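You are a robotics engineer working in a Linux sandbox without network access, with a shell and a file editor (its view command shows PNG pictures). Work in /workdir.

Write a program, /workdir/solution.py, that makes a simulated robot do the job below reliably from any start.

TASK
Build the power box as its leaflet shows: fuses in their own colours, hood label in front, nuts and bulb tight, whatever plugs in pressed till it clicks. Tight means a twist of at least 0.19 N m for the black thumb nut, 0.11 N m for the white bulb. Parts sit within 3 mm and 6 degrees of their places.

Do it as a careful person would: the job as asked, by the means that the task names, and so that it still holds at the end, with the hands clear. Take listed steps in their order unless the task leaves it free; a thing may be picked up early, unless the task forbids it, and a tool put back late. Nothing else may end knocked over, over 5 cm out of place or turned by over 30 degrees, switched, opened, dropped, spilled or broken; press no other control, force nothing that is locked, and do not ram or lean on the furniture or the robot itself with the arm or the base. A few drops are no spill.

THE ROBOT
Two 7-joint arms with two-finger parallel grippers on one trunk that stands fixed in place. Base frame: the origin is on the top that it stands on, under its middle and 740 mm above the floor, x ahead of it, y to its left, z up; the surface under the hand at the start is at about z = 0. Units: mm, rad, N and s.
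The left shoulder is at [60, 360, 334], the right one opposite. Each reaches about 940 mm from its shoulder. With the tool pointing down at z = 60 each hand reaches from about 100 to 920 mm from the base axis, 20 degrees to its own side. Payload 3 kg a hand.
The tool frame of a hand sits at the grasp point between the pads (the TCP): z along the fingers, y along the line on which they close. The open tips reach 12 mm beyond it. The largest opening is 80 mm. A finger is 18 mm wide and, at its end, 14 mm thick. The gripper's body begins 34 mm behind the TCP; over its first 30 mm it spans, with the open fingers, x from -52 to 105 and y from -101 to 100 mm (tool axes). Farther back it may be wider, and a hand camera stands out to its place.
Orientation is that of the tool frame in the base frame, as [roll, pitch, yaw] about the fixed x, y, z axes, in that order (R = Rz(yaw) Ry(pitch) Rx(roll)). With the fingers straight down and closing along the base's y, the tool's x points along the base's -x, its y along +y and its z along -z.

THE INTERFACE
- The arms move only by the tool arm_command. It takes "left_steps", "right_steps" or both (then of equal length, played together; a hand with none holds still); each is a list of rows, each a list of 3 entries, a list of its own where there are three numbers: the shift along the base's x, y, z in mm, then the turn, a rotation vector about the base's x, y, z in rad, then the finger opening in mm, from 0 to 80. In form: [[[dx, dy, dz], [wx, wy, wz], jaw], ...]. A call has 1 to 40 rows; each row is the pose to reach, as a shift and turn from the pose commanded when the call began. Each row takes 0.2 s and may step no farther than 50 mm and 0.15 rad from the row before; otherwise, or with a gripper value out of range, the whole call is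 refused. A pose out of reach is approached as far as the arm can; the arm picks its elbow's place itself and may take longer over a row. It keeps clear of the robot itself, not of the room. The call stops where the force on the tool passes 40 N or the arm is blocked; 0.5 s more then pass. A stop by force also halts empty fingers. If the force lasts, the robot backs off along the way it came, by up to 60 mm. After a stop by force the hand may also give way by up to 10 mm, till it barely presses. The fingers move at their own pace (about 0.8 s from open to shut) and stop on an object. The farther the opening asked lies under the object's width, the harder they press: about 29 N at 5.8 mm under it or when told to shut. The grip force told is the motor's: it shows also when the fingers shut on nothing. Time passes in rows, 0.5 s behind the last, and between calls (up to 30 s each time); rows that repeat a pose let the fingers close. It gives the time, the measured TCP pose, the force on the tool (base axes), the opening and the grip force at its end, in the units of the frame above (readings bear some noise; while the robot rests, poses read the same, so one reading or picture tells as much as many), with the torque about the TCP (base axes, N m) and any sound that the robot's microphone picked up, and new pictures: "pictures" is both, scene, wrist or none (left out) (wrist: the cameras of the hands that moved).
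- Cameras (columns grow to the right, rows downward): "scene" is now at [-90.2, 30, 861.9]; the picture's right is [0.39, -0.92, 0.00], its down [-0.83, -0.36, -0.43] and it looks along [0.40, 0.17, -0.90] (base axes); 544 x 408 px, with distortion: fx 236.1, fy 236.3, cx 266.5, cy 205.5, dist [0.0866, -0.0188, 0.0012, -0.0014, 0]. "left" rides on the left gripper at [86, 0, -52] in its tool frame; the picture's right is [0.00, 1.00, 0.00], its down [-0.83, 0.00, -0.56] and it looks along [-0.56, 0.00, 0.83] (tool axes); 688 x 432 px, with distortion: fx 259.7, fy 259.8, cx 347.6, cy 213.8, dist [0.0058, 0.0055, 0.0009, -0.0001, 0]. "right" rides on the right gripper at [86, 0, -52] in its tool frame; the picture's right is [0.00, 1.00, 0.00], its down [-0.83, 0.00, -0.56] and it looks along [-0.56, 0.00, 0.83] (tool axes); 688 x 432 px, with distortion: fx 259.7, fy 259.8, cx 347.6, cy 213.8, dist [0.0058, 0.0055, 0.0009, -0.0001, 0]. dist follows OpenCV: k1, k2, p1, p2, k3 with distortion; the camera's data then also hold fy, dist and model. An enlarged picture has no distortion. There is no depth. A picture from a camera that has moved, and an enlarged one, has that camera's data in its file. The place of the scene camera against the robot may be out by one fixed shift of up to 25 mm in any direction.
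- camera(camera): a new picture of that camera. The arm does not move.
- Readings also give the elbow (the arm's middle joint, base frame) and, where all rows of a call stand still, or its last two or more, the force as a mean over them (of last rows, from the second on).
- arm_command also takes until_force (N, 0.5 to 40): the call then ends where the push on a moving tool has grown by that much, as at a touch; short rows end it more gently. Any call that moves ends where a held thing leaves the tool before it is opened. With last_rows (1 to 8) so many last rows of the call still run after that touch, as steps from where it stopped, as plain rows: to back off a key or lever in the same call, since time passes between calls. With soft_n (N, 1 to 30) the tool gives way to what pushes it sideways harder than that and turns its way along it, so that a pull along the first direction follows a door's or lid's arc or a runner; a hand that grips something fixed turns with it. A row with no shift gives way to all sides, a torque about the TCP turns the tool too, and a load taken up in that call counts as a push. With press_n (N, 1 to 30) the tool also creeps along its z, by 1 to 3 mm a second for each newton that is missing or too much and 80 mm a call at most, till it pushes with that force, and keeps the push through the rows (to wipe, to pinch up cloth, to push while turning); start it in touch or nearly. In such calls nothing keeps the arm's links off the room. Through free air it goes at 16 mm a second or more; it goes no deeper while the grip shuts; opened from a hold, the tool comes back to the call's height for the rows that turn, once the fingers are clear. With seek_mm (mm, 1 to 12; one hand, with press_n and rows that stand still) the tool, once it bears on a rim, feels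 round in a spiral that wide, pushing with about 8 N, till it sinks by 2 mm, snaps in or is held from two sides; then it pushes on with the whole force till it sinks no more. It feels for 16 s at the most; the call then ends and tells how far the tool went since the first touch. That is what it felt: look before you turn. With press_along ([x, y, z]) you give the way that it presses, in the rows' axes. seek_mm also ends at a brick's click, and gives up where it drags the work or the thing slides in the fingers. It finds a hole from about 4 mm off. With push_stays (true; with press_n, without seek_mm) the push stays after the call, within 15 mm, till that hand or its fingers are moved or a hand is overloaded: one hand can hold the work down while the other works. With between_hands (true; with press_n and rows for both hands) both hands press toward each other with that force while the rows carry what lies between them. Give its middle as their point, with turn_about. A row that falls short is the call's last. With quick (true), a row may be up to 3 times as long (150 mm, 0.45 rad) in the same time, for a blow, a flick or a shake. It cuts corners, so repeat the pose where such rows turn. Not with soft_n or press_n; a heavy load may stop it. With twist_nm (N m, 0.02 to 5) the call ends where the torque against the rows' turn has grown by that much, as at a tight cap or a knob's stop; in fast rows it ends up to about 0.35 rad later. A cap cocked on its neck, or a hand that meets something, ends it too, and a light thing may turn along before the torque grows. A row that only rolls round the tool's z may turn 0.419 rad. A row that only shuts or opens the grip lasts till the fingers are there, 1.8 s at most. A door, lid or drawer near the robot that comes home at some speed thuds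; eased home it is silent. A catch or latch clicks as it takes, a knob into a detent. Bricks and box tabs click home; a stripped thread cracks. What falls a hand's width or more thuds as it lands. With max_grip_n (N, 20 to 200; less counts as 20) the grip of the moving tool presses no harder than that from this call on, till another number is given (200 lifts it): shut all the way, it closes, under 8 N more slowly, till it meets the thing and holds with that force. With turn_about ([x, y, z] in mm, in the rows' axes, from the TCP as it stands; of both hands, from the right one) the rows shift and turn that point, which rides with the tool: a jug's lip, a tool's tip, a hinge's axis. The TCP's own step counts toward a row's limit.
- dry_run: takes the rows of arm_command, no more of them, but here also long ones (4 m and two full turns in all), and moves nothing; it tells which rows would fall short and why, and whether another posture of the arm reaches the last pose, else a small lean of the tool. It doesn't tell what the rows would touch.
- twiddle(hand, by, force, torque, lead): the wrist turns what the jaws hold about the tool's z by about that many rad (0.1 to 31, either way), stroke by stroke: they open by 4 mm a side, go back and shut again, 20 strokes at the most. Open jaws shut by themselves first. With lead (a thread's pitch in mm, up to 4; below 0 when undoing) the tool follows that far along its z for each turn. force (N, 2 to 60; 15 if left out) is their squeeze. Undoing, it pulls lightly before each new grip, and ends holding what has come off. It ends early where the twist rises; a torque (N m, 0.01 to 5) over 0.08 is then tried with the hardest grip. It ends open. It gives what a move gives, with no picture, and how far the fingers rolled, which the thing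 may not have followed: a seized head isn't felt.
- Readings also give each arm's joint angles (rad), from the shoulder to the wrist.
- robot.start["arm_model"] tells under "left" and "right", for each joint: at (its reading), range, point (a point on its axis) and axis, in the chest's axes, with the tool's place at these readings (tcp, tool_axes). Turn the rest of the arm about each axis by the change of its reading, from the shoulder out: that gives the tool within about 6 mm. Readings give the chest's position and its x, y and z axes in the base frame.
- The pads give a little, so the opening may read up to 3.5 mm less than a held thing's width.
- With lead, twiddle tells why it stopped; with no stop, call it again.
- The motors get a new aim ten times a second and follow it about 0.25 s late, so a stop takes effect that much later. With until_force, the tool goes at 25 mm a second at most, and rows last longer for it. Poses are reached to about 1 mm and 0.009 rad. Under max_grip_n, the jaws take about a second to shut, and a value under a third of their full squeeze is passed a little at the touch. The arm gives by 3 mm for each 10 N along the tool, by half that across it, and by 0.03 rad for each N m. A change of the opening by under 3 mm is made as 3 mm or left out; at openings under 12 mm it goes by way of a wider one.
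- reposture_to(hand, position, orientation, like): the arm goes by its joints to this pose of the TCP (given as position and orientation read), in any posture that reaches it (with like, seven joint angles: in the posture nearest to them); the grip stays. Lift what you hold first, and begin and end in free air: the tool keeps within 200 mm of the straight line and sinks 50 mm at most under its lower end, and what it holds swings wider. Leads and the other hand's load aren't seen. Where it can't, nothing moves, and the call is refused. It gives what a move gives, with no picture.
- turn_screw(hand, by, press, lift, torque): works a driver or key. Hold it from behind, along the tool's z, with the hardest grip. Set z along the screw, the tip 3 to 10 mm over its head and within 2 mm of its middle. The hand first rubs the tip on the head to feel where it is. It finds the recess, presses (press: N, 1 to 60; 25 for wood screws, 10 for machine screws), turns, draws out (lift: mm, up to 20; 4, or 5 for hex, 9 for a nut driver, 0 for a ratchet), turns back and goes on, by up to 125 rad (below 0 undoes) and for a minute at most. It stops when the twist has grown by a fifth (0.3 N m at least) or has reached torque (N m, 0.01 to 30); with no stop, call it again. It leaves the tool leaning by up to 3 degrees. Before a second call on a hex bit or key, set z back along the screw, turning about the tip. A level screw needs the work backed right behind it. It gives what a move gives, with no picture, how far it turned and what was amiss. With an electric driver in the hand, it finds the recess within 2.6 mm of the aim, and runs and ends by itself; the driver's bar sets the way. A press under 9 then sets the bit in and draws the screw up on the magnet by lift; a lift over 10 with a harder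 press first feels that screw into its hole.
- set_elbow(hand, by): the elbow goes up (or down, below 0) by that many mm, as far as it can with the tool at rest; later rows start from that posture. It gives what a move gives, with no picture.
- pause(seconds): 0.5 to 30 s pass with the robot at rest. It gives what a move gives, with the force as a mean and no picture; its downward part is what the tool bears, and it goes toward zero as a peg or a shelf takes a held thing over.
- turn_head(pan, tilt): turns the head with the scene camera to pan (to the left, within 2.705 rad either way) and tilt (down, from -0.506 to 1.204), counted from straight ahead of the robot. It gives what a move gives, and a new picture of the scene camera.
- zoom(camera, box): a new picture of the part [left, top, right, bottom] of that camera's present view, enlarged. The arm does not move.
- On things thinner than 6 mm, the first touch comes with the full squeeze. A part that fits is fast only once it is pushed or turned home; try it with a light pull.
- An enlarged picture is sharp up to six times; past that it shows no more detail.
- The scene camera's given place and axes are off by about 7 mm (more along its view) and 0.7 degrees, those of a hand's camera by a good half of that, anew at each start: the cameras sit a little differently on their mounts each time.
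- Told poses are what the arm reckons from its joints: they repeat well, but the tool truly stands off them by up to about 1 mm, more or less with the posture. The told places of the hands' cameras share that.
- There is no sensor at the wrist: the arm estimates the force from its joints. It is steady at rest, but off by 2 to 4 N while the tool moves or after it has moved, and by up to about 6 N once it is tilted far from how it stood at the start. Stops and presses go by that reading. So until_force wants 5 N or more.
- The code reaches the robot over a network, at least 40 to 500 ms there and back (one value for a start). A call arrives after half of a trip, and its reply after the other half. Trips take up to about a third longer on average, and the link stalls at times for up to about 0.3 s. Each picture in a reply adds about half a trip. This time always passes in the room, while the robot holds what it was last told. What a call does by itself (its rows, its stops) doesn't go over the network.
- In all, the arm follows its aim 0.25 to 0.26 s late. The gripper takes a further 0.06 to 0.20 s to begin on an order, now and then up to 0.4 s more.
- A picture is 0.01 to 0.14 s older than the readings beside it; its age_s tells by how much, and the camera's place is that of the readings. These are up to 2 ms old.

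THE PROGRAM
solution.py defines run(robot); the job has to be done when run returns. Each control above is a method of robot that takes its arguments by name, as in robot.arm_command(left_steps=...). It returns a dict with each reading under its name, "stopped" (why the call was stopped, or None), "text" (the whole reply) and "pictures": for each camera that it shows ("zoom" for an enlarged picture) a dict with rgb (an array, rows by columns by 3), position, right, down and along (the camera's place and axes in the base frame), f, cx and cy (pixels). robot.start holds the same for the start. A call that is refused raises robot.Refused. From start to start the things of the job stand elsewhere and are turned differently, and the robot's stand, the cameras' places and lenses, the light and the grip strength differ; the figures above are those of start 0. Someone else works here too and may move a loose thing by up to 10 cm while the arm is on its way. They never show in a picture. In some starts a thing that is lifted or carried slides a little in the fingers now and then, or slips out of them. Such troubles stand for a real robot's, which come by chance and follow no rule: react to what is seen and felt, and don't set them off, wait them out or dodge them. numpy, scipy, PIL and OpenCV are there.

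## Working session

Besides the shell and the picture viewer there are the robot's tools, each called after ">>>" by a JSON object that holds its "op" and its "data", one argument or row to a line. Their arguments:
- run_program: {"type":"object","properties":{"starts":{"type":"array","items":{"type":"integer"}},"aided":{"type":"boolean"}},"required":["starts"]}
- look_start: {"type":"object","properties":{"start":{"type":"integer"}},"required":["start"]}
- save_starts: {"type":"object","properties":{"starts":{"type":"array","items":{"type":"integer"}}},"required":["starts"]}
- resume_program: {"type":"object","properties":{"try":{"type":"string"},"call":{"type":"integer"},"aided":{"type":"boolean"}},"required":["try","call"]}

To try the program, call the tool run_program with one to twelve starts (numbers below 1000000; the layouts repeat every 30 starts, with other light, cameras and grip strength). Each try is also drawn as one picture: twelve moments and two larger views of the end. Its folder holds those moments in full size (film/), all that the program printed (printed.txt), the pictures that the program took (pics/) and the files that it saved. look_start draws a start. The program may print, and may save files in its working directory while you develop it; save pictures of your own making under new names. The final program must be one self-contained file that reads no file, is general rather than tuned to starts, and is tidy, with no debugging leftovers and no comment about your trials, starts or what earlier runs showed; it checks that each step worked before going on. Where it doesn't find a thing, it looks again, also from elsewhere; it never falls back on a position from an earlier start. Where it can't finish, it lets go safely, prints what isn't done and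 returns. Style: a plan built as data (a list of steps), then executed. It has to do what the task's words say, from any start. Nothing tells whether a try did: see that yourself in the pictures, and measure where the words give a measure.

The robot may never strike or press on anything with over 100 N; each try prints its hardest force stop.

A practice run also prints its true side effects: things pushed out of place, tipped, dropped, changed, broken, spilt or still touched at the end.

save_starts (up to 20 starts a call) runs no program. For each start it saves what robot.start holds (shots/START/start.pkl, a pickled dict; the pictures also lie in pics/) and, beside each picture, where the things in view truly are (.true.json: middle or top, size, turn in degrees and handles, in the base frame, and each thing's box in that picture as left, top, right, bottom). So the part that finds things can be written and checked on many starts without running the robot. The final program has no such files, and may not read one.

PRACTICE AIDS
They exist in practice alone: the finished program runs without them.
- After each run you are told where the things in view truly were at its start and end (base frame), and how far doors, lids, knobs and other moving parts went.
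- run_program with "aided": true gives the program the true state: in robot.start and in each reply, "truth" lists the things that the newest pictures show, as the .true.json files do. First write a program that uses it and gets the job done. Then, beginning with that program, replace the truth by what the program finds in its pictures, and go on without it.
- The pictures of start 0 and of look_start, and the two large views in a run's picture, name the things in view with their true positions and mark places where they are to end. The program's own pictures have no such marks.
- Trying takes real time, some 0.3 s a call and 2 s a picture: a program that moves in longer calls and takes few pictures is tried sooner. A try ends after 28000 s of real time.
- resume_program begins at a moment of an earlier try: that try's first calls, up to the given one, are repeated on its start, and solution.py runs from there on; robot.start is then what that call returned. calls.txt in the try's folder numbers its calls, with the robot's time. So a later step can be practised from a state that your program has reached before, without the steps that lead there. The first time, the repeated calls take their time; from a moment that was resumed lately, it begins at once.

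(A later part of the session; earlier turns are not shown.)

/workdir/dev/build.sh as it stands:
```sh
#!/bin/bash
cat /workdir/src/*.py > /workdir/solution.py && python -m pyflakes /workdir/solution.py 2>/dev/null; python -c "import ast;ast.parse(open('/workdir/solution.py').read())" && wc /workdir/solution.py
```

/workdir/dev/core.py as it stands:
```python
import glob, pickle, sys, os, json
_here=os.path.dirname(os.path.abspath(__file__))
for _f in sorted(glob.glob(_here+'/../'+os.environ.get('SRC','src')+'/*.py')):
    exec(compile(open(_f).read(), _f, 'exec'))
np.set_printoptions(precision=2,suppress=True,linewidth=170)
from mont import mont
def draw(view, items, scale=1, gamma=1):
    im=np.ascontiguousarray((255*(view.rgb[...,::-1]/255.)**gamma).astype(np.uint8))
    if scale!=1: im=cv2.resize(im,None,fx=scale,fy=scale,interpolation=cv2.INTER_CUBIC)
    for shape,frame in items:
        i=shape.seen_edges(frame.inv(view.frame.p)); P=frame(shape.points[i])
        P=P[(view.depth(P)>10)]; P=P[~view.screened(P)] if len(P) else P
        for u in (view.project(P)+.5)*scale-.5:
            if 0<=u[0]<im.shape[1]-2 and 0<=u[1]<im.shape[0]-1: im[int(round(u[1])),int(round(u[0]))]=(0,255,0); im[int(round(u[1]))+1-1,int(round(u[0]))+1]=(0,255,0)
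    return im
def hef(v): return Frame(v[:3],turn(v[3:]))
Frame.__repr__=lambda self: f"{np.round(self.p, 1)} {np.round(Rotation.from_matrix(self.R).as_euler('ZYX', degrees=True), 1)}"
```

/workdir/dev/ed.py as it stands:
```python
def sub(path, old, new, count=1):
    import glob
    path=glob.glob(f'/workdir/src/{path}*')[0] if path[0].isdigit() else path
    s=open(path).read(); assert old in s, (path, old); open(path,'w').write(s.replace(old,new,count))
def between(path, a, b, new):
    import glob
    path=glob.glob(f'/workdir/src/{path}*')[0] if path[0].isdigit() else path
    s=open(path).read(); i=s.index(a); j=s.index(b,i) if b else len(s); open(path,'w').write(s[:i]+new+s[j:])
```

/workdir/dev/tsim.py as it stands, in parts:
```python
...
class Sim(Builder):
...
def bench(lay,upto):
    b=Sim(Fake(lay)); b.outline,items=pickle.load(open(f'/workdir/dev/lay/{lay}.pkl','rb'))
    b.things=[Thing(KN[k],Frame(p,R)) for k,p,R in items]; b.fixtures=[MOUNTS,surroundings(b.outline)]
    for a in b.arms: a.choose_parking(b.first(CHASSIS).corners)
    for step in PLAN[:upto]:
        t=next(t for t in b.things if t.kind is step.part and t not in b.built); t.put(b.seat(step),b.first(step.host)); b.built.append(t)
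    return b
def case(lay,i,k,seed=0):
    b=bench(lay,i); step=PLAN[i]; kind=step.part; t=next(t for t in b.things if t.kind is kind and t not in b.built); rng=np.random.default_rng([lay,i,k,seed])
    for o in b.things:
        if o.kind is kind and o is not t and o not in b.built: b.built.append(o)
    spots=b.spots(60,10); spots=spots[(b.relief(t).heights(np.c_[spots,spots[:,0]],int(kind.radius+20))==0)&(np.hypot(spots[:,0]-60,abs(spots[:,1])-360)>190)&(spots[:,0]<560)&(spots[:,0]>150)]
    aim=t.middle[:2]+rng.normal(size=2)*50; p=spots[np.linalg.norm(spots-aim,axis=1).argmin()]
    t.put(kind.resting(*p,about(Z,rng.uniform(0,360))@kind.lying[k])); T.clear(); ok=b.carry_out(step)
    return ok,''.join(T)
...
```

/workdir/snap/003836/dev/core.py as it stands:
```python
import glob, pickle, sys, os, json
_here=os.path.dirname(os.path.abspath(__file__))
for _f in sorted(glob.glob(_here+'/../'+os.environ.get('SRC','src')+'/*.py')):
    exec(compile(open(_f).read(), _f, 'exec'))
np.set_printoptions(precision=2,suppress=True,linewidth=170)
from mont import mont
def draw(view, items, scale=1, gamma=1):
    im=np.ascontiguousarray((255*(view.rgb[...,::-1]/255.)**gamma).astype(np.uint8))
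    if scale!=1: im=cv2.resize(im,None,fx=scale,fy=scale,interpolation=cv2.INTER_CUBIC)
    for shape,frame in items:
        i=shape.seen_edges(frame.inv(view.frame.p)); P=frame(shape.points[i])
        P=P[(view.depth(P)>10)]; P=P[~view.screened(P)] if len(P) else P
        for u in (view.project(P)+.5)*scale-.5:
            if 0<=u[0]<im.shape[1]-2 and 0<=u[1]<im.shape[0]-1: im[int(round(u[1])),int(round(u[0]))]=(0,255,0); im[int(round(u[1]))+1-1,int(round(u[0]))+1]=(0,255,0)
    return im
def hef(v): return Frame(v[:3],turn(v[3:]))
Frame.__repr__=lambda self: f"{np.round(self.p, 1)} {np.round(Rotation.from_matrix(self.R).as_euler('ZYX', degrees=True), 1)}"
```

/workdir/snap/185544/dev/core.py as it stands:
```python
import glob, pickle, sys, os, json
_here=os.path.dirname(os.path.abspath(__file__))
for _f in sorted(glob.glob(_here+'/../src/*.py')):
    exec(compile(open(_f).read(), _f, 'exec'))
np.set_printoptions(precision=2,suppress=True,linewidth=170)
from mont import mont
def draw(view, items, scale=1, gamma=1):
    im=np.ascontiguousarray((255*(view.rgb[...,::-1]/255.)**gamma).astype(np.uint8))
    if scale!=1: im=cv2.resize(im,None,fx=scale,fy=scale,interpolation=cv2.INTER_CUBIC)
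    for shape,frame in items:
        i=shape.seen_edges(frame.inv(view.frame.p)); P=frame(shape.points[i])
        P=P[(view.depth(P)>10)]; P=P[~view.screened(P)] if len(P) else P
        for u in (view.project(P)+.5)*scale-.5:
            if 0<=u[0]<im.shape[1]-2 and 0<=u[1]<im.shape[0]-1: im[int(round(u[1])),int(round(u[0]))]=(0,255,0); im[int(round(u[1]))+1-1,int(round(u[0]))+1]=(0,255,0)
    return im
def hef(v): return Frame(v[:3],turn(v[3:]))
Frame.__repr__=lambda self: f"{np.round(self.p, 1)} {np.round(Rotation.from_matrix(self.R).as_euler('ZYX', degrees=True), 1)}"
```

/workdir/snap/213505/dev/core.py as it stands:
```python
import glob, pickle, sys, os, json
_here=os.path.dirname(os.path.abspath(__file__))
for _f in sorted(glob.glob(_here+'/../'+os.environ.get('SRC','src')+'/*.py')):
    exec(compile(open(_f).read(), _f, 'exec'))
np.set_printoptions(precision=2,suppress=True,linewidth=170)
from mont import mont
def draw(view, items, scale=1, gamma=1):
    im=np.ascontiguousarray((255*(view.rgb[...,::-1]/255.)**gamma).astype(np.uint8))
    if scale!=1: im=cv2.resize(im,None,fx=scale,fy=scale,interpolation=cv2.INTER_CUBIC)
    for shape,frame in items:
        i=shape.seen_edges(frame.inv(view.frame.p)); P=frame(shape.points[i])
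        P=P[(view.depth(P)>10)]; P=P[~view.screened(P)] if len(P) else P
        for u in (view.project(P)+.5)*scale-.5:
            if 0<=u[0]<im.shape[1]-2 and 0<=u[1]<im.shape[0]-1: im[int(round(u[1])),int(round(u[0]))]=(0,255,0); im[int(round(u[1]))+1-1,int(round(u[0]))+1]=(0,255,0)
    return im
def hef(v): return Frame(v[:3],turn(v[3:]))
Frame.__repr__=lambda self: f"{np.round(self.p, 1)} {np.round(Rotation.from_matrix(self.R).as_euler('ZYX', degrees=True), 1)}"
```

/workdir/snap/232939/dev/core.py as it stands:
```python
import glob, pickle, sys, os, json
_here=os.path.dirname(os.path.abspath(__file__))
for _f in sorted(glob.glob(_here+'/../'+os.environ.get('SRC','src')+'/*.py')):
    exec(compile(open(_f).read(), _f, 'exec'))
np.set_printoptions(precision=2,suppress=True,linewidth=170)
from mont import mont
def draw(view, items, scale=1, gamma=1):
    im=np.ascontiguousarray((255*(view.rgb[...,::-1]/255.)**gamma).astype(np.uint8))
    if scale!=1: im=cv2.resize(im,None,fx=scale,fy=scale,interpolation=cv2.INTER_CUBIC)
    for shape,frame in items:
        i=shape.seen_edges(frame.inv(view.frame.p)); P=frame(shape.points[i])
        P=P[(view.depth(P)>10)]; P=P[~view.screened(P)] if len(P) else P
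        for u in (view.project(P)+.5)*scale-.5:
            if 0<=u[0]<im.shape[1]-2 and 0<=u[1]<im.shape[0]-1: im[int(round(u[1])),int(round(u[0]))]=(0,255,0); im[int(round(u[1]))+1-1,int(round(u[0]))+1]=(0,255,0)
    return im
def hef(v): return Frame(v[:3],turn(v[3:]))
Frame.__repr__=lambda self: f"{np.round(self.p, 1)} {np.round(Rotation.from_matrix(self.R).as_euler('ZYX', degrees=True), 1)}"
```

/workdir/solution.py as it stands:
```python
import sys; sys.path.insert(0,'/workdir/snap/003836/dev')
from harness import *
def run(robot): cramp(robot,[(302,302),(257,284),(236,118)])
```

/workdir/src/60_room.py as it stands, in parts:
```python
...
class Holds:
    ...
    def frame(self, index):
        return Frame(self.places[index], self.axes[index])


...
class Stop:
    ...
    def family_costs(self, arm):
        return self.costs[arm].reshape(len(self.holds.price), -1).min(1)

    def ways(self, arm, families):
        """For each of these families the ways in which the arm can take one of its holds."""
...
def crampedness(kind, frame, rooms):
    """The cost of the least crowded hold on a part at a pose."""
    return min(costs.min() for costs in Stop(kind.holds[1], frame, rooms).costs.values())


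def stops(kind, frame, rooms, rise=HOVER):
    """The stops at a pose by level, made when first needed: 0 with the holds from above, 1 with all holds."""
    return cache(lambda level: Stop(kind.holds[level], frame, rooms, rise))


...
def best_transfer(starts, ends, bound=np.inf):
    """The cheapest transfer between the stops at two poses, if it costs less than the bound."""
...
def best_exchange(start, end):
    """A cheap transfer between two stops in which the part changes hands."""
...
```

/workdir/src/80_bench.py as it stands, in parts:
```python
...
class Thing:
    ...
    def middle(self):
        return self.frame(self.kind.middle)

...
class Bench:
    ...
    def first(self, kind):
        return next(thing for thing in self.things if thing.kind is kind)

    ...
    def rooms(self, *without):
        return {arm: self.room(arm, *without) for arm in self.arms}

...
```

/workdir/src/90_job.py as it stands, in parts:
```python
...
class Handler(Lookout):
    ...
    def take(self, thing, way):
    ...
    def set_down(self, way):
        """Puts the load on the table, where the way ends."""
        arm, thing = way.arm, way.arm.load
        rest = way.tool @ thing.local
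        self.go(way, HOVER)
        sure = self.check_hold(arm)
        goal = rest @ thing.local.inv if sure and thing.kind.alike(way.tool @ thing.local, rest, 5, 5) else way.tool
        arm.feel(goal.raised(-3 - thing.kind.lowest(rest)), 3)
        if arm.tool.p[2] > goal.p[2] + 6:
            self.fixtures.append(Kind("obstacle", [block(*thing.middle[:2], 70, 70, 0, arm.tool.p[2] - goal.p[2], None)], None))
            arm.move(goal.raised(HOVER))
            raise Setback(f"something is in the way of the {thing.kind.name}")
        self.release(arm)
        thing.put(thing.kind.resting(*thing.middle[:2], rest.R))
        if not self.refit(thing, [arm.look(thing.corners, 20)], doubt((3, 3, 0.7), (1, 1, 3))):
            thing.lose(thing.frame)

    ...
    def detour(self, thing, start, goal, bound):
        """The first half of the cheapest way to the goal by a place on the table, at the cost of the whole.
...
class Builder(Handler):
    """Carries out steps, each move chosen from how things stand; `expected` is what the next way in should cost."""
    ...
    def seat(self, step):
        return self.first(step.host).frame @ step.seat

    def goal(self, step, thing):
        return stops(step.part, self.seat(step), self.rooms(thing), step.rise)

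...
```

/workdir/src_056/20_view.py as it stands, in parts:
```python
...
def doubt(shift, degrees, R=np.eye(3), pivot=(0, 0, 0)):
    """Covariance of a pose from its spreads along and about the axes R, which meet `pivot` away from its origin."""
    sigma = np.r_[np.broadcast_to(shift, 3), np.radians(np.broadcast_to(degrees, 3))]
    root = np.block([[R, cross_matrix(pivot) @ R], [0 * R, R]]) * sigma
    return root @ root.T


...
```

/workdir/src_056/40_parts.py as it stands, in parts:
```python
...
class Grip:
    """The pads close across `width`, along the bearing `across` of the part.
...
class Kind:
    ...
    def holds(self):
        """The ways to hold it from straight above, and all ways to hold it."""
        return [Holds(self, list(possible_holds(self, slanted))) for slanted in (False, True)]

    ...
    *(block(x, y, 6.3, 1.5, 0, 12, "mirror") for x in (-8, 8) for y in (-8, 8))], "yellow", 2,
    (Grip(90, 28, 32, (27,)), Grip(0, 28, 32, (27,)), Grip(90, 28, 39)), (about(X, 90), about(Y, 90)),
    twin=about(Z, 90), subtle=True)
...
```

```bash
cd /workdir; python - <<'E'
import sys; sys.path.insert(0,'dev')
from ed import *
sub('40','(Grip(90, 28, 32, (27,)), Grip(0, 28, 32, (27,)), Grip(90, 28, 39))','(Grip(90, 28, 32, (27, 32, 36)), Grip(0, 28, 32, (27, 32, 36)), Grip(90, 28, 39))')
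sub('90','doubt((3, 3, 0.7), (1, 1, 3))','doubt((3, 3, 0.15), (0.15, 0.15, 3))')
E
cd dev; timeout 500 python tsim.py 8 0 1 2 3 4 5 6 7 8 9 10 11 12 13 14 > o2.txt 2>&1; cat o1.txt; echo; cat o2.txt
```

```text
0 38s 8.0:fftdtdt 8.1:t
1 37s 8.0:tdth 8.1:tdtdt
2 20s 8.0:th 8.1:tdt
3 3s 8.0:tdt 8.1:t
4 16s 8.0:ftdt 8.1:tdt
5 17s 8.0:th 8.1:t
6 15s 8.0:th 8.1:t
7 22s 8.0:th 8.1:tdtdtdt
8 4s 8.0:tdt 8.1:t
9 7s 8.0:th 8.1:t
10 16s 8.0:th 8.1:tdt
11 81s 8.0:tdt 8.1:fffftdt
12 3s 8.0:tdt 8.1:t
13 12s 8.0:th 8.1:tdt
14 23s 8.0:tdth 8.1:t

0 18s 8.0:tdtdt 8.1:t
1 68s 8.0:tdth 8.1:tdtdt
2 14s 8.0:tdt 8.1:tdt
3 4s 8.0:tdt 8.1:t
4 8s 8.0:tdt 8.1:tdt
5 30s 8.0:th 8.1:t
6 23s 8.0:th 8.1:t
7 38s 8.0:th 8.1:tdtdtdt
8 6s 8.0:tdt 8.1:t
9 8s 8.0:th 8.1:t
10 7s 8.0:tdt 8.1:tdt
11 54s 8.0:tdt 8.1:ftdt
12 4s 8.0:tdt 8.1:t
13 17s 8.0:th 8.1:tdt
14 28s 8.0:tdtdt 8.1:t
```

```bash
cd /workdir/dev; (timeout 400 python tsim.py 0,6,7,9,11,14,15 3 8 12 > o1.txt 2>&1 &); timeout 400 python tsim.py 0,6,7,9,11,14,15 1 7 11 > o2.txt 2>&1; cat o1.txt o2.txt; cd ..; awk 'length>140{print FILENAME": "FNR}' src/*.py; grep -n "print(" src/*.py
```

```text
3 76s 0.0:tdt 0.1:th 6.0:th 6.1:t 7.0:t 7.1:t 9.0:t 9.1:t 11.0:t 11.1:th 14.0:t 14.1:th 15.0:t
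8 85s 0.0:t 0.1:th 6.0:t 6.1:ft 7.0:th 7.1:t 9.0:t 9.1:t 11.0:t 11.1:th 14.0:t 14.1:th 15.0:t
12 75s 0.0:tdt 0.1:th 6.0:tdt 6.1:tdt 7.0:th 7.1:tdt 9.0:t 9.1:t 11.0:t 11.1:th 14.0:t 14.1:th 15.0:t
1 262s 0.0:t 0.1:th 6.0:th 6.1:tdfffffff FAIL 7.0:t 7.1:tdtdffffff FAIL 9.0:th 9.1:thxhxh 11.0:t 11.1:th 14.0:t 14.1:th 15.0:t
7 81s 0.0:th 0.1:th 6.0:th 6.1:th 7.0:t 7.1:tdt 9.0:th 9.1:tdt 11.0:t 11.1:th 14.0:t 14.1:th 15.0:tdt
src/90_job.py:333:                print(f"{step.name}: {setback}")
src/90_job.py:537:                print(f"letting go: {setback}")
src/90_job.py:557:            print(f"done: {todo.pop(0).name}")
src/90_job.py:561:            print(f"NOT DONE: {step.name}")
```

```bash
cd /workdir; cat src/70_arm.py src/80_bench.py src/85_lookout.py
```

```text
# ---------------------------------------------------------------------------
# The arms
# ---------------------------------------------------------------------------

PARKINGS = np.array([(heading, 0.05, 0, 1.85, 0, 1.25, 0) for heading in (-2.2, -2.4, -2.6)])


class Setback(Exception):
    """A step didn't go as planned; it may be tried again after a fresh look."""

    toll = 1


class Jam(Setback):
    """A part won't come loose, which isn't worth many tries."""

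    toll = 14


class Balk(Setback):
    """The robot refused a move."""


def listed(values):
    return [float(v) for v in values]


class Arm:
    """One arm with its gripper and camera. `readings` is shared by both arms and kept up to date."""

    def __init__(self, robot, readings, side):
        self.robot, self.readings, self.side = robot, readings, side
        chest = Frame(readings["chest position"], np.array(readings["chest axes"]).T)
        self.chain = Chain(readings["arm_model"][side], chest)
        self.lens = View(readings["pictures"][side])
        self.mount, self.correction = self.tool.inv @ self.lens.told, Frame()
        self.parking, self.parked = PARKINGS[0], False
        self.jaw, self.load, self.clicked, self.failures = 80.0, None, False, []

    @property
    def tool(self):
        angles = self.readings[f"{self.side}_orientation"]
        return Frame(self.readings[f"{self.side}_position"], Rotation.from_euler("xyz", angles).as_matrix())

    frame = tool

    @property
    def q(self):
        return np.array(self.readings[f"{self.side}_joint angles"])

    @property
    def opening(self):
        return self.readings[f"{self.side}_gripper_width"]

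    @property
    def twist(self):
        """The torque against a clockwise turn, seen from above."""
        return self.readings[f"{self.side}_wrist_torque"][2]

    @property
    def camera(self):
        """The camera's frame within the tool's."""
        return self.mount @ self.correction

    @property
    def holds(self):
        """The hold that it has on its load."""
        return Holds(self.load.kind, [(self.load.local.inv, self.opening + JAW_ROOM, 0)])

    def choose_parking(self, workplace):
        """Will wait in the posture that leaves the most room above these points."""
        self.parking = max(PARKINGS, key=lambda q: min(Room(None, self.chain.rods(q[None])).berth(workplace[None] + 200 * Z)[0], 150))

    def reluctance(self, tool):
        """A cost for a pose near one at which something has gone wrong."""
        steps = [other.step_to(tool) for other in self.failures]
        return sum(6 * np.exp(-4 * step[3:] @ step[3:]) for step in steps if np.linalg.norm(step[:2]) < 25)

    def failure(self, tool, why):
        self.failures.append(tool)
        return Setback(why)

    def order(self, control, **arguments):
        """Works a control; returns why it was stopped, if it was."""
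        try:
            reply = getattr(self.robot, control)(**arguments)
        except self.robot.Refused as refusal:
            raise Balk(f"the robot refused a move ({refusal})") from None
        self.readings.update(reply)
        self.clicked |= "snap" in str(reply.get("heard"))
        if "out of reach" in reply["text"]:
            self.failures.append(self.tool)
        stopped = reply["stopped"] or ""
        if self.load and (self.opening < 1.5 or "left the tool" in stopped):
            thing, self.load = self.load, None
            thing.lose(thing.kind.resting(*thing.middle[:2], thing.frame.R))
            raise Setback(f"the {thing.kind.name} slipped out of the fingers")
        return stopped

    def rows(self, steps, **options):
        rows = [[listed(step[:3]), listed(step[3:]), float(self.jaw)] for step in steps]
        return self.order("arm_command", **{f"{self.side}_steps": rows}, **options)

    def glide(self, goal, stride=40, **options):
        """Moves in a straight line, by at most `stride` mm a row."""
        step = self.tool.step_to(goal)
        count = int(np.clip(np.ceil(max(np.linalg.norm(step[:3]) / stride, np.linalg.norm(step[3:]) / 0.12)), 1, 40))
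        return self.rows([step * (k + 1) / count for k in range(count)], **options)

    def follow(self, places):
        """Moves the tool through places that lie close together, without turning it."""
        if len(places):
            stopped = self.rows([np.r_[place - self.tool.p, 0, 0, 0] for place in places])
            if stopped or np.linalg.norm(self.tool.p - places[-1]) > 12:
                raise Setback("the arm didn't get where it was sent")

    def is_at(self, goal, mm):
        return self.tool.is_near(goal, mm, 3)

    def move(self, goal):
        """Glides through free air, and makes sure that it gets there."""
        for _ in range(2):
            if self.glide(goal):
                break
            if self.is_at(goal, 4):
                return
        raise self.failure(goal, "the arm didn't get where it was sent")

    def settle(self, goal):
        """Makes up for the little by which the arm misses a pose."""
        for _ in range(2):
            if not self.is_at(goal, 0.45):
                self.glide(goal)

    def feel(self, goal, stride=5, force=6):
        """Glides until it touches something, and tells whether it did; a touch counts when it is felt twice at the same place."""
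        for _ in range(5):
            start = self.tool.p
            if not self.glide(goal, stride, until_force=force):
                if self.is_at(goal, 3):
                    return False
                raise self.failure(goal, "the arm didn't get where it was sent")
            if np.linalg.norm(self.tool.p - start) < 1.5:
                break
        return True

    def close_in(self, start, goal):
        """Takes the open fingers over the last stretch to a hold."""
        self.settle(start)
        if self.feel(goal, 10, 8) and not self.is_at(goal, 2):
            raise self.failure(goal, "the fingers met something")
        self.settle(goal)

    def grasp(self, thing):
        """Shuts the fingers, which stand open around a thing, and makes it the load; tells whether they got it."""
        jaw, across = self.jaw, self.tool.R[:, 1]
        self.set_jaw(0)
        if abs(self.opening + JAW_ROOM - jaw) > 4.5:
            self.set_jaw(jaw)
            return False
        thing.put(thing.frame.shifted(across * (across @ (self.tool.p - thing.middle))), self)
        self.load = thing
        return True

    def let_loose(self):
        self.load = None
        self.set_jaw(self.opening + JAW_ROOM + 0.5)

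    def press(self, force, aside=(0, 0), rows=5, **options):
        """Pushes straight down with a force, and shifts sideways by so many mm as it does."""
        steps = [np.r_[aside, np.zeros(4)] * (k + 1) / rows for k in range(rows)]
        return self.rows(steps, press_n=force, press_along=[0, 0, -1], **options)

    def roll(self, angle, jaw, **options):
        """Sets the jaws, then rolls the tool about its own axis; returns why it was stopped, if it was."""
        self.jaw, shares = jaw, np.linspace(0, 1, 2 + int(abs(angle) / 0.39))
        return self.rows([np.r_[0, 0, 0, share * angle * self.tool.R[:, 2]] for share in shares], **options)

    def roll_back(self, start, jaw):
        self.roll(self.tool.step_to(start)[3:] @ self.tool.R[:, 2], jaw)
        if not self.is_at(start, 1.2):
            self.settle(start)

    def set_jaw(self, opening):
        self.jaw = np.clip(opening, 0, 80)
        self.rows([np.zeros(6)])

    def reposture(self, q):
        """Goes by the joints to a posture; tells whether the robot found a way."""
        goal = self.chain.pose(q)
        try:
            stopped = self.order("reposture_to", hand=self.side, position=listed(goal.p), like=listed(q),
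                                 orientation=listed(Rotation.from_matrix(goal.R).as_euler("xyz")))
        except Balk:
            return False
        self.parked = False
        if stopped or not self.is_at(goal, 12):
            raise Setback("the arm didn't get where it was sent")
        return True

    def swing(self, q):
        """Goes to a posture, in stages where the robot finds no way there at once."""
        for _ in range(5):
            if self.reposture(q):
                return
            if self.tool.is_near(self.chain.pose(q), 50, 15) and np.abs(q - self.q).max() < 0.5:
                return self.move(self.chain.pose(q))
            if not any(self.reposture(self.q + share * (q - self.q)) for share in (0.5, 0.3, 0.7, 0.15)):
                break
        raise Balk("the robot finds no way there")

    def zoom(self, low, high):
        """An enlarged picture that holds at least the pixels between the two corners."""
        size = self.lens.size
        half = size / 2 * np.clip(((high - low) / size).max(), 1 / 6, 1)
        middle = np.clip((low + high) / 2, half, size - half)
        box = [int(round(v)) for v in (*(middle - half), *(middle + half))]
        return self.robot.zoom(camera=self.side, box=box)["pictures"]["zoom"]

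    def fingers(self):
        return [(FINGER, self.tool @ frame) for frame in finger_frames(self.opening)]

    def view(self, picture):
        view = View(picture, self.correction)
        view.screens = self.fingers()
        return view

    def look(self, points, border=12):
        """A view of these points, with so many mm around them."""
        self.lens.frame = self.tool @ self.camera
        pixels = np.clip(self.lens.project(points), 0, self.lens.size)
        pad = border * self.lens.focal[0] / max(self.lens.depth(points).mean(), 60)
        return self.view(self.zoom(pixels.min(0) - pad, pixels.max(0) + pad))

    def panorama(self, tiles):
        """The camera's whole view, put together from tiles x tiles enlarged pictures."""
        size, picture = self.lens.size * tiles, None
        for corner in itertools.product(range(tiles), repeat=2):
            low = self.lens.size * corner / tiles
            tile = self.zoom(low - 3, low + self.lens.size / tiles + 3)
            focal = self.lens.focal[0] * tiles
            picture = picture or dict(tile, rgb=np.zeros((*size[::-1], 3), np.uint8), f=focal, fy=focal,
                                      cx=(size[0] - 1) / 2, cy=(size[1] - 1) / 2)
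            scale = focal / tile["f"]
            warp = np.c_[scale * np.eye(2), (size - 1) / 2 - scale * np.array([tile["cx"], tile["cy"]])]
            cv2.warpAffine(tile["rgb"], warp, tuple(size), picture["rgb"], borderMode=cv2.BORDER_TRANSPARENT)
        return self.view(picture)

    def calibrate(self):
        """Finds where the camera truly sits on the gripper from pictures of the fingers."""
        pairs = []
        for opening in (80, 16):
            self.set_jaw(opening)
            lines = finger_lines(self.opening)
            for points in np.split(self.tool(lines.points), 2 if opening > 40 else 1):
                view = self.look(points, 10)
                view.frame, view.screens = self.tool.inv @ view.told, []
                pairs.append((lines, view))
        fit = fit_edges(pairs, Frame(), doubt(4.5, 0.35))
        if fit.support > 0.6:
            self.correction = self.mount.inv @ fit.frame.inv @ self.mount
        return fit.support > 0.6

    def facing(self, eye, target, bearing):
        """The tool pose that aims the camera from `eye` at `target`, with the fingers toward the bearing."""
        along = unit(np.subtract(target, eye))
        right = unit(np.cross(about(Z, bearing)[:, 0], along))
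        return Frame(eye, np.c_[right, np.cross(along, right), along]) @ self.camera.inv


# ---------------------------------------------------------------------------
# The bench: what stands where, and getting about in it
# ---------------------------------------------------------------------------

OPEN_AIR = (430, 0, 400)


@dataclass(eq=False)
class Thing:
    """A thing on its own, in a hand or built into another thing; `local` is its frame within that carrier's.

    `ghosts` are poses at which it was expected in vain, `searches` counts how often it wasn't found anywhere, and
    `sightings` are the latest views of a pose that is still in doubt."""
    kind: Kind
    local: Frame
    carrier: object = None
    lost: bool = False
    ghosts: list = field(default_factory=list)
    searches: int = 0
    sightings: list = ()

    @property
    def frame(self):
        return self.carrier.frame @ self.local if self.carrier else self.local

    @property
    def middle(self):
        return self.frame(self.kind.middle)

    @property
    def corners(self):
        return self.frame(self.kind.shape.corners)

    @property
    def top(self):
        return np.r_[self.middle[:2], self.corners[:, 2].max()]

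    @property
    def height_doubt(self):
        return RESTING if usualness(self.kind, self.frame) >= 0 else 1.5

    def put(self, frame, carrier=None):
        self.local, self.carrier, self.lost, self.sightings = (carrier.frame.inv @ frame if carrier else frame), carrier, False, ()

    def lose(self, last):
        self.local, self.carrier, self.lost = last, None, True

    def is_near(self, other, mm):
        return other is not self and np.linalg.norm(other.middle - self.middle) < self.kind.radius + other.kind.radius + mm

    def is_under(self, other):
        return self.kind.shape.gaps(self.frame.inv([(*other.middle[:2], 5)]))[0] < 10

    def bears(self, other):
        return not other.carrier and self.kind.shape.gaps(self.frame.inv(other.frame.p[None]))[0] < 0


def surroundings(outline):
    """The wall behind the table and the benches beside it."""
    (_, right), (far, left) = np.sort(outline, 0)[1:3]
    return Kind("surroundings", [block(far + 195, 0, 400, 2000, 0, 1500, None),
                                 *(block(400, y, 1100, 800, 0, 280, None) for y in (right - 500, left + 500))], None)


class Bench:
    """Both arms and all things, and the ways between them."""

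    def __init__(self, robot):
        readings = dict(robot.start)
        self.arms = [Arm(robot, readings, side) for side in ("left", "right")]
        self.things, self.fixtures, self.reliefs = [], [MOUNTS], {}

    def other(self, arm):
        return self.arms[arm is self.arms[0]]

    def first(self, kind):
        return next(thing for thing in self.things if thing.kind is kind)

    def relief(self, *without):
        """The relief of all that isn't in a hand; it is made anew only when something has moved."""
        items = [(t.kind, t.frame) for t in self.things if t not in without and t.carrier not in self.arms]
        key = len(self.fixtures), *(frame.p.tobytes() for _, frame in items)
        if key not in self.reliefs:
            self.reliefs = {**dict(list(self.reliefs.items())[-1:]), key: Relief([(kind, Frame()) for kind in self.fixtures] + items)}
        return self.reliefs[key]

    def room(self, arm, *without, standing=False):
        """The obstacles for one arm, with the other one parked or where it is standing."""
        other = self.other(arm)
        return Room(self.relief(*without), [*TRUNK, *other.chain.rods((other.q if standing else other.parking)[None])])

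    def rooms(self, *without):
        return {arm: self.room(arm, *without) for arm in self.arms}

    def cargo(self, arm):
        return arm.load.local(arm.load.kind.skin) if arm.load else np.zeros((1, 3))

    def ways(self, arm, tools, prices, jaw, without=None, rise=0):
        """The ways to those of the tool poses that are clear and within reach, by their index."""
        room, (places, axes) = self.room(arm, without), stacked(tools)
        costs = np.where(room.over(placed(self.cargo(arm), places, axes), 4, 4), prices, np.inf)
        return ways_to(arm, room, places, axes, jaw, costs + room.crowding(places, axes, jaw), rise)

    def travel(self, way, rise=0):
        """Brings the tool to `rise` mm above a way's pose: up into the open, across by the joints, and down."""
        arm, start, goal = way.arm, way.arm.tool, way.tool.raised(rise)
        jaw = arm.jaw if arm.load else way.jaw
        (q,), (reached,) = arm.chain.solve(*stacked([goal]), way.q[None], 15, relax=False)
        route = reached and find_route(arm.chain, self.room(arm, standing=True), arm.q, q, max(arm.opening, jaw), self.cargo(arm))
        if not route:
            self.back_off(arm)
            raise arm.failure(goal, "there is no clear way")
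        up, swings, down = route
        try:
            arm.follow(up)
            for posture in swings:
                arm.swing(posture)
            if abs(jaw - arm.jaw) > 1:
                arm.set_jaw(jaw)
            arm.follow(down[1:-1])
        except Setback as setback:
            arm.failures.append(goal)
            if isinstance(setback, Balk) or arm.is_at(start, 10):
                self.back_off(arm)
            raise
        arm.move(goal)

    def go(self, way, rise=0):
        """Travels, with the other arm out of the way."""
        idle = self.other(way.arm)
        if not idle.parked:
            try:
                self.travel(Way(0, idle, idle.chain.pose(idle.parking), idle.parking, idle.jaw))
            except Setback:
                raise way.arm.failure(way.tool, "the other arm can't make room") from None
            idle.parked = True
        self.travel(way, rise)

    def back_off(self, arm):
        """Moves the tool a little toward the open; where the arm can't go that way, it feels for another."""
        start, rng = arm.tool, np.random.default_rng(len(arm.failures))
        path = climb(arm.chain, self.room(arm, standing=True), arm.q, arm.opening, self.cargo(arm))
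        way_out = start.shifted(40 * (Z if start.p[2] < 280 else unit(OPEN_AIR - start.p)))
        arm.glide(arm.chain.pose(path[:3][-1]) if len(path) > 1 else way_out)
        if arm.is_at(start, 6):
            arm.glide(start.shifted(20 * unit(Z + rng.normal(size=3))), until_force=6)


# ---------------------------------------------------------------------------
# Keeping track of things
# ---------------------------------------------------------------------------

LARGE_THINGS = [HOOD, CHASSIS, LEAFLET]
SMALL_THINGS = [PLATE, RACK, *[CELL] * len(WELLS), BULB, STAND, RELAY, BOARD, PLUG, RED_FUSE, BLUE_FUSE, NUT, NUT]
LIKELY = 0.33

# Where to look when a thing isn't near its last place: the point on the table and the camera's height.
OUTLOOKS = [((420, 290), 590), ((420, -290), 590), ((170, 0), 400), ((400, 620), 400), ((400, -620), 400), ((560, 0), 400)]


class Lookout(Bench):
    """A bench that finds its things in the hand cameras' pictures."""

    def __init__(self, robot):
        super().__init__(robot)
        self.outline, self.table_colours = None, {}

    def spots(self, margin, spacing=6):
        """Places on the table, at least `margin` from its edges."""
        grid = np.mgrid[-60:900:spacing, -1000:1000:spacing].reshape(2, -1).T
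        return grid[within(self.outline, grid, margin)]

    def survey(self):
        """Looks over the whole table with both cameras and finds everything on it."""
        for arm in self.arms:
            arm.glide(arm.tool.shifted((-20, 0, 400 - arm.tool.p[2])))
        tints = [self.first_look(arm, np.array([*point, height])) for arm, (point, height) in zip(self.arms, OUTLOOKS)]
        self.outline = table_outline(tints)
        self.fixtures, self.things = [MOUNTS, surroundings(self.outline)], []
        for kind in LARGE_THINGS + SMALL_THINGS:
            search = Search(kind, tints, [(t.kind.shape, t.frame) for t in self.things if not t.lost])
            find = search.near(self.spots(60 if kind in LARGE_THINGS else 15))
            self.things.append(Thing(kind, find.frame, lost=find.likeness < LIKELY))
            for t in tints:
                t.explain([(kind.solids, find.frame)] if find.likeness > LIKELY else [])
                if kind is LARGE_THINGS[-1]:
                    t.confine(self.outline)
        self.things = [t for t in self.things if t.kind.grips or t.kind in LARGE_THINGS or not t.lost]
        for arm in self.arms:
            arm.choose_parking(self.first(CHASSIS).corners)

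    def first_look(self, arm, eye):
        """Finds how an arm's camera sits, and takes its view of the table."""
        for shift in (0, 40, -40):
            tool = arm.facing(eye + shift * X, eye * (1, 1, 0), 0)
            for way in self.ways(arm, [tool], 0, 80).values():
                self.travel(way)
            if arm.calibrate():
                break
        view = arm.panorama(3)
        self.table_colours[arm] = table_colour(view)
        return self.tints(arm, view, None)

    def tints(self, arm, view, sought):
        """The colours in a view that the known things don't account for, apart from the one that is sought."""
        tints = Tints(view, self.table_colours[arm])
        if sought and not sought.lost:
            tints.reserve(sought.corners)
        tints.explain([(MOUNTS.solids + COLUMNS, Frame())])
        if sought:
            tints.explain([(thing.kind.solids, thing.frame) for thing in self.apart_from(sought)])
            tints.confine(self.outline)
        return tints

    def apart_from(self, thing):
        """The things whose places are known, but for this one and what is built into it."""
        return [other for other in self.things if thing not in (other, other.carrier) and not other.lost]

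    def screens(self, thing):
        """The things that may hide part of this one."""
        return [(t.kind.shape, t.frame) for t in self.things if t.is_near(thing, 150) and not t.lost]

    def fit(self, thing, views, cov):
        return fit_edges([(thing.kind.shape, view) for view in views], thing.frame, cov, self.screens(thing))

    def refit(self, thing, views, *covs):
        """Corrects a thing's pose, with the first doubt that lets it fit about as well as any; tells whether it does."""
        fits = [self.fit(thing, views, cov) for cov in covs]
        fit = next(fit for fit in fits if fit.support > max(other.support for other in fits) - 0.06)
        if fit.support > 0.4:
            thing.put(fit.frame, thing.carrier)
        return fit.support > 0.4

    def is_credible(self, thing, find, caution=0):
        """Whether a find looks enough like the thing, the more so the odder its pose, and doesn't float."""
        skin, oddness = find.frame(thing.kind.skin), max(0, -0.08 - find.bonus)
        floats = (skin[:, 2] - self.relief(thing).heights(skin, 9)).min() > 12
        return find.likeness > LIKELY + caution + oddness and find.support > 0.25 and find.match > 0.05 and not floats

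    def check_neighbours(self, arm, thing, view):
        """Corrects the poses of the things around one; any that is gone is lost, with all that stood in it."""
        for other in self.things:
            cov = doubt((3, 3, 1), (0.3, 0.3, 1 + 60 / other.kind.radius))
            if not other.is_near(thing, 30) or other.carrier or other.lost or other.kind is LEAFLET or self.refit(other, [view], cov):
                continue
            fit = self.fit(other, [arm.look(other.corners)], cov)
            if fit.support < 0.15 and fit.shown > 40:
                for gone in [other, *filter(other.bears, self.things)]:
                    gone.lose(gone.frame)
                raise Setback(f"the {other.kind.name} isn't where it was")

    def examine(self, arm, thing):
        """Makes sure from near by that a thing lies as was thought, and corrects its pose and its neighbours'."""
        kind, view = thing.kind, arm.look(thing.corners, 50)
        self.check_neighbours(arm, thing, view)
        spots = np.mgrid[-30:31:5, -30:31:5].reshape(2, -1).T + thing.middle[:2]
        search = Search(kind, [self.tints(arm, view, thing), *thing.sightings], self.screens(thing))
        cov = doubt((3, 3, thing.height_doubt), (1, 1, 1 + 60 / kind.radius), pivot=thing.middle - thing.frame.p)
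        thought = search.settled(thing.frame)
        bonus = 0.02 + usualness(kind, kind.resting(0, 0, thought.R)) - usualness(kind, thought)
        find = search.near(spots, [(thought, cov, bonus)], 1)
        if kind.subtle and kind.alike(thing.frame, kind.twin_of(find.frame), 12, 15):
            find.frame = kind.twin_of(find.frame)
        as_thought = kind.alike(thing.frame, find.frame, 12, 15)
        if kind.radius > 60:
            found = as_thought and find.support > 0.55 - 0.1 * len(thing.ghosts)
        else:
            found = self.is_credible(thing, find, 0.1) or as_thought and find.likeness > (0.1 if find.support > 0.5 else LIKELY)
        if not found:
            thing.ghosts.append(thing.frame)
            thing.lose(thing.frame)
            raise arm.failure(arm.tool, f"the {kind.name} isn't where it was")
        thing.put(kind.nearest(find.frame, thing.frame))
        if not as_thought:
            thing.sightings = search.tints[:2]
            raise Setback(f"the {kind.name} lies otherwise than was thought")
        return view

    def tell_from_twin(self, thing, view):
        """Looks from very near whether a thing is the other way round than was thought."""
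        thought = self.fit(thing, [view], doubt(1, 1))
        twin = fit_edges([(thing.kind.shape, view)], thing.kind.twin_of(thought.frame), doubt(0.4, 0.4), self.screens(thing))
        if twin.support > thought.support + 0.04:
            thing.put(thing.kind.twin_of(thing.frame))
            raise Setback(f"the {thing.kind.name} is turned otherwise than was thought")

    def overlook(self, point, height, tried):
        """Takes a camera to a new place over a point of the table; returns its arm."""
        target, ways = np.array([*point, 0]), []
        eyes = [target + (dx, dy, height) for dx, dy in itertools.product((0, -130, 130), repeat=2)]
        prices = [np.linalg.norm((eye - target)[:2]) / 100 + 5 * any(np.linalg.norm(eye - other) < 100 for other in tried) for eye in eyes]
        for arm in [arm for arm in self.arms if arm.load] or self.arms:
            tools = [arm.facing(eye, target, bearing) for eye in eyes for bearing in range(0, 360, 45)]
            ways += self.ways(arm, tools, np.repeat(prices, 8) + 2 * arm.parked, arm.jaw).values()
        way = easiest(ways)
        if way:
            self.go(way)
            tried.append(way.tool(way.arm.camera.p))
        return way and way.arm

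    def relocate(self, thing):
        """Looks for a lost thing, first around its last place and then all over the table."""
        kind, last, tried = thing.kind, thing.middle[:2], []
        spots = self.spots(15)
        near = spots[np.linalg.norm(spots - last, axis=1) < 200]
        outlooks = sorted(OUTLOOKS, key=lambda outlook: np.linalg.norm(outlook[0] - last) - outlook[1])
        for (point, height), region in [*[((last, 260 + kind.radius), near)] * 2, *((outlook, spots) for outlook in outlooks)]:
            arm = len(region) and self.overlook(point, height, tried)
            if not arm:
                continue
            tints = self.tints(arm, arm.panorama(2 if height < 500 else 3), thing)
            tints.explain([(kind.solids, ghost) for ghost in thing.ghosts[:-1]])
            others = [(MOUNTS.shape, Frame()), *((other.kind.shape, other.frame) for other in self.apart_from(thing))]
            find = Search(kind, [tints], others).near(region)
            if self.is_credible(thing, find):
                thing.put(find.frame)
                return self.check_neighbours(arm, thing, tints.view)
        thing.ghosts, thing.searches = [], thing.searches + 1
        raise Setback(f"the {kind.name} is nowhere to be seen")
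```

```bash
cd /workdir/dev; cat o2.txt; cat > t23.py <<'E'
from tsim import *
lay,i,k=map(int,sys.argv[1:4])
def fetch(s,step,spare):
    thing=spare[0]
    ends=stops(step.part,thing.frame,s.rooms(thing)),s.goal(step,thing)
    d=best_transfer(*ends); a=s.detour(thing,*ends,d.cost); x=best_exchange(ends[0](1),ends[1](1))
    print('at',thing.middle.round(),thing.frame.R.round(2).tolist(),[(round(t.cost,1),t.take and (t.take.arm.side,round(t.take.cost,1),t.leave.arm.side,round(t.leave.cost,1))) for t in (d,a,x)], 'cramp',round(crampedness(step.part,thing.frame,s.rooms(thing)),1))
    for a in s.arms: print('  goal',a.side,np.isfinite(ends[1](1).family_costs(a)).sum(), sum(bool(w) for w in ends[1](1).ways(a,range(len(ends[1](1).holds.price)))))
    Builder.fetch(s,step,spare)
Sim.fetch=fetch; core.MOVES_PER_STEP=3
b=bench(lay,i); print(b.seat(PLAN[i]).p, b.first(CHASSIS).frame.R.round(2))
print(case(lay,i,k,int(os.environ.get('SEED',0))))
E
timeout 300 python t23.py 1 6 1
```

```text
1 262s 0.0:t 0.1:th 6.0:th 6.1:tdfffffff FAIL 7.0:t 7.1:tdtdffffff FAIL 9.0:th 9.1:thxhxh 11.0:t 11.1:th 14.0:t 14.1:th 15.0:t
7 81s 0.0:th 0.1:th 6.0:th 6.1:th 7.0:t 7.1:tdt 9.0:th 9.1:tdt 11.0:t 11.1:th 14.0:t 14.1:th 15.0:tdt
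[ 141.12 -155.84   18.41] [[-0.49  0.87 -0.  ]
 [-0.87 -0.49 -0.  ]
 [-0.    0.    1.  ]]
at [ 520. -330.   15.] [[0.0, 0.96, 0.27], [-0.0, 0.27, -0.96], [-1.0, 0.0, 0.0]] [(inf, None), (np.float64(52.2), ('right', np.float64(3.5), 'right', np.float64(1.6))), (inf, None)] cramp 3.4
  goal left 202 155
  goal right 202 28
at [440. 175.  14.] [[-0.0, 0.87, 0.5], [-0.0, 0.5, -0.87], [-1.0, 0.0, 0.0]] [(inf, None), (inf, None), (inf, None)] cramp 0.0
  goal left 202 155
  goal right 202 28
at [440. 120.  14.] [[-0.0, 0.87, 0.5], [-0.0, 0.5, -0.87], [-1.0, 0.0, 0.0]] [(inf, None), (inf, None), (inf, None)] cramp 0.0
  goal left 202 155
  goal right 202 28
(False, 'tdff')
```

```bash
cd /workdir; dev/build.sh; cp solution.py dev/solution_058.py; rm -rf src_058; cp -r src src_058; cd dev; nohup nice -n 19 timeout 2700 python tsim.py 0,6,7,9,11,14,15 0 2 4 5 6 9 10 11 13 14 15 18 21 29 > o1.txt 2>&1 &
sleep 1
```

```text
  2599  15542 132109 /workdir/solution.py
```

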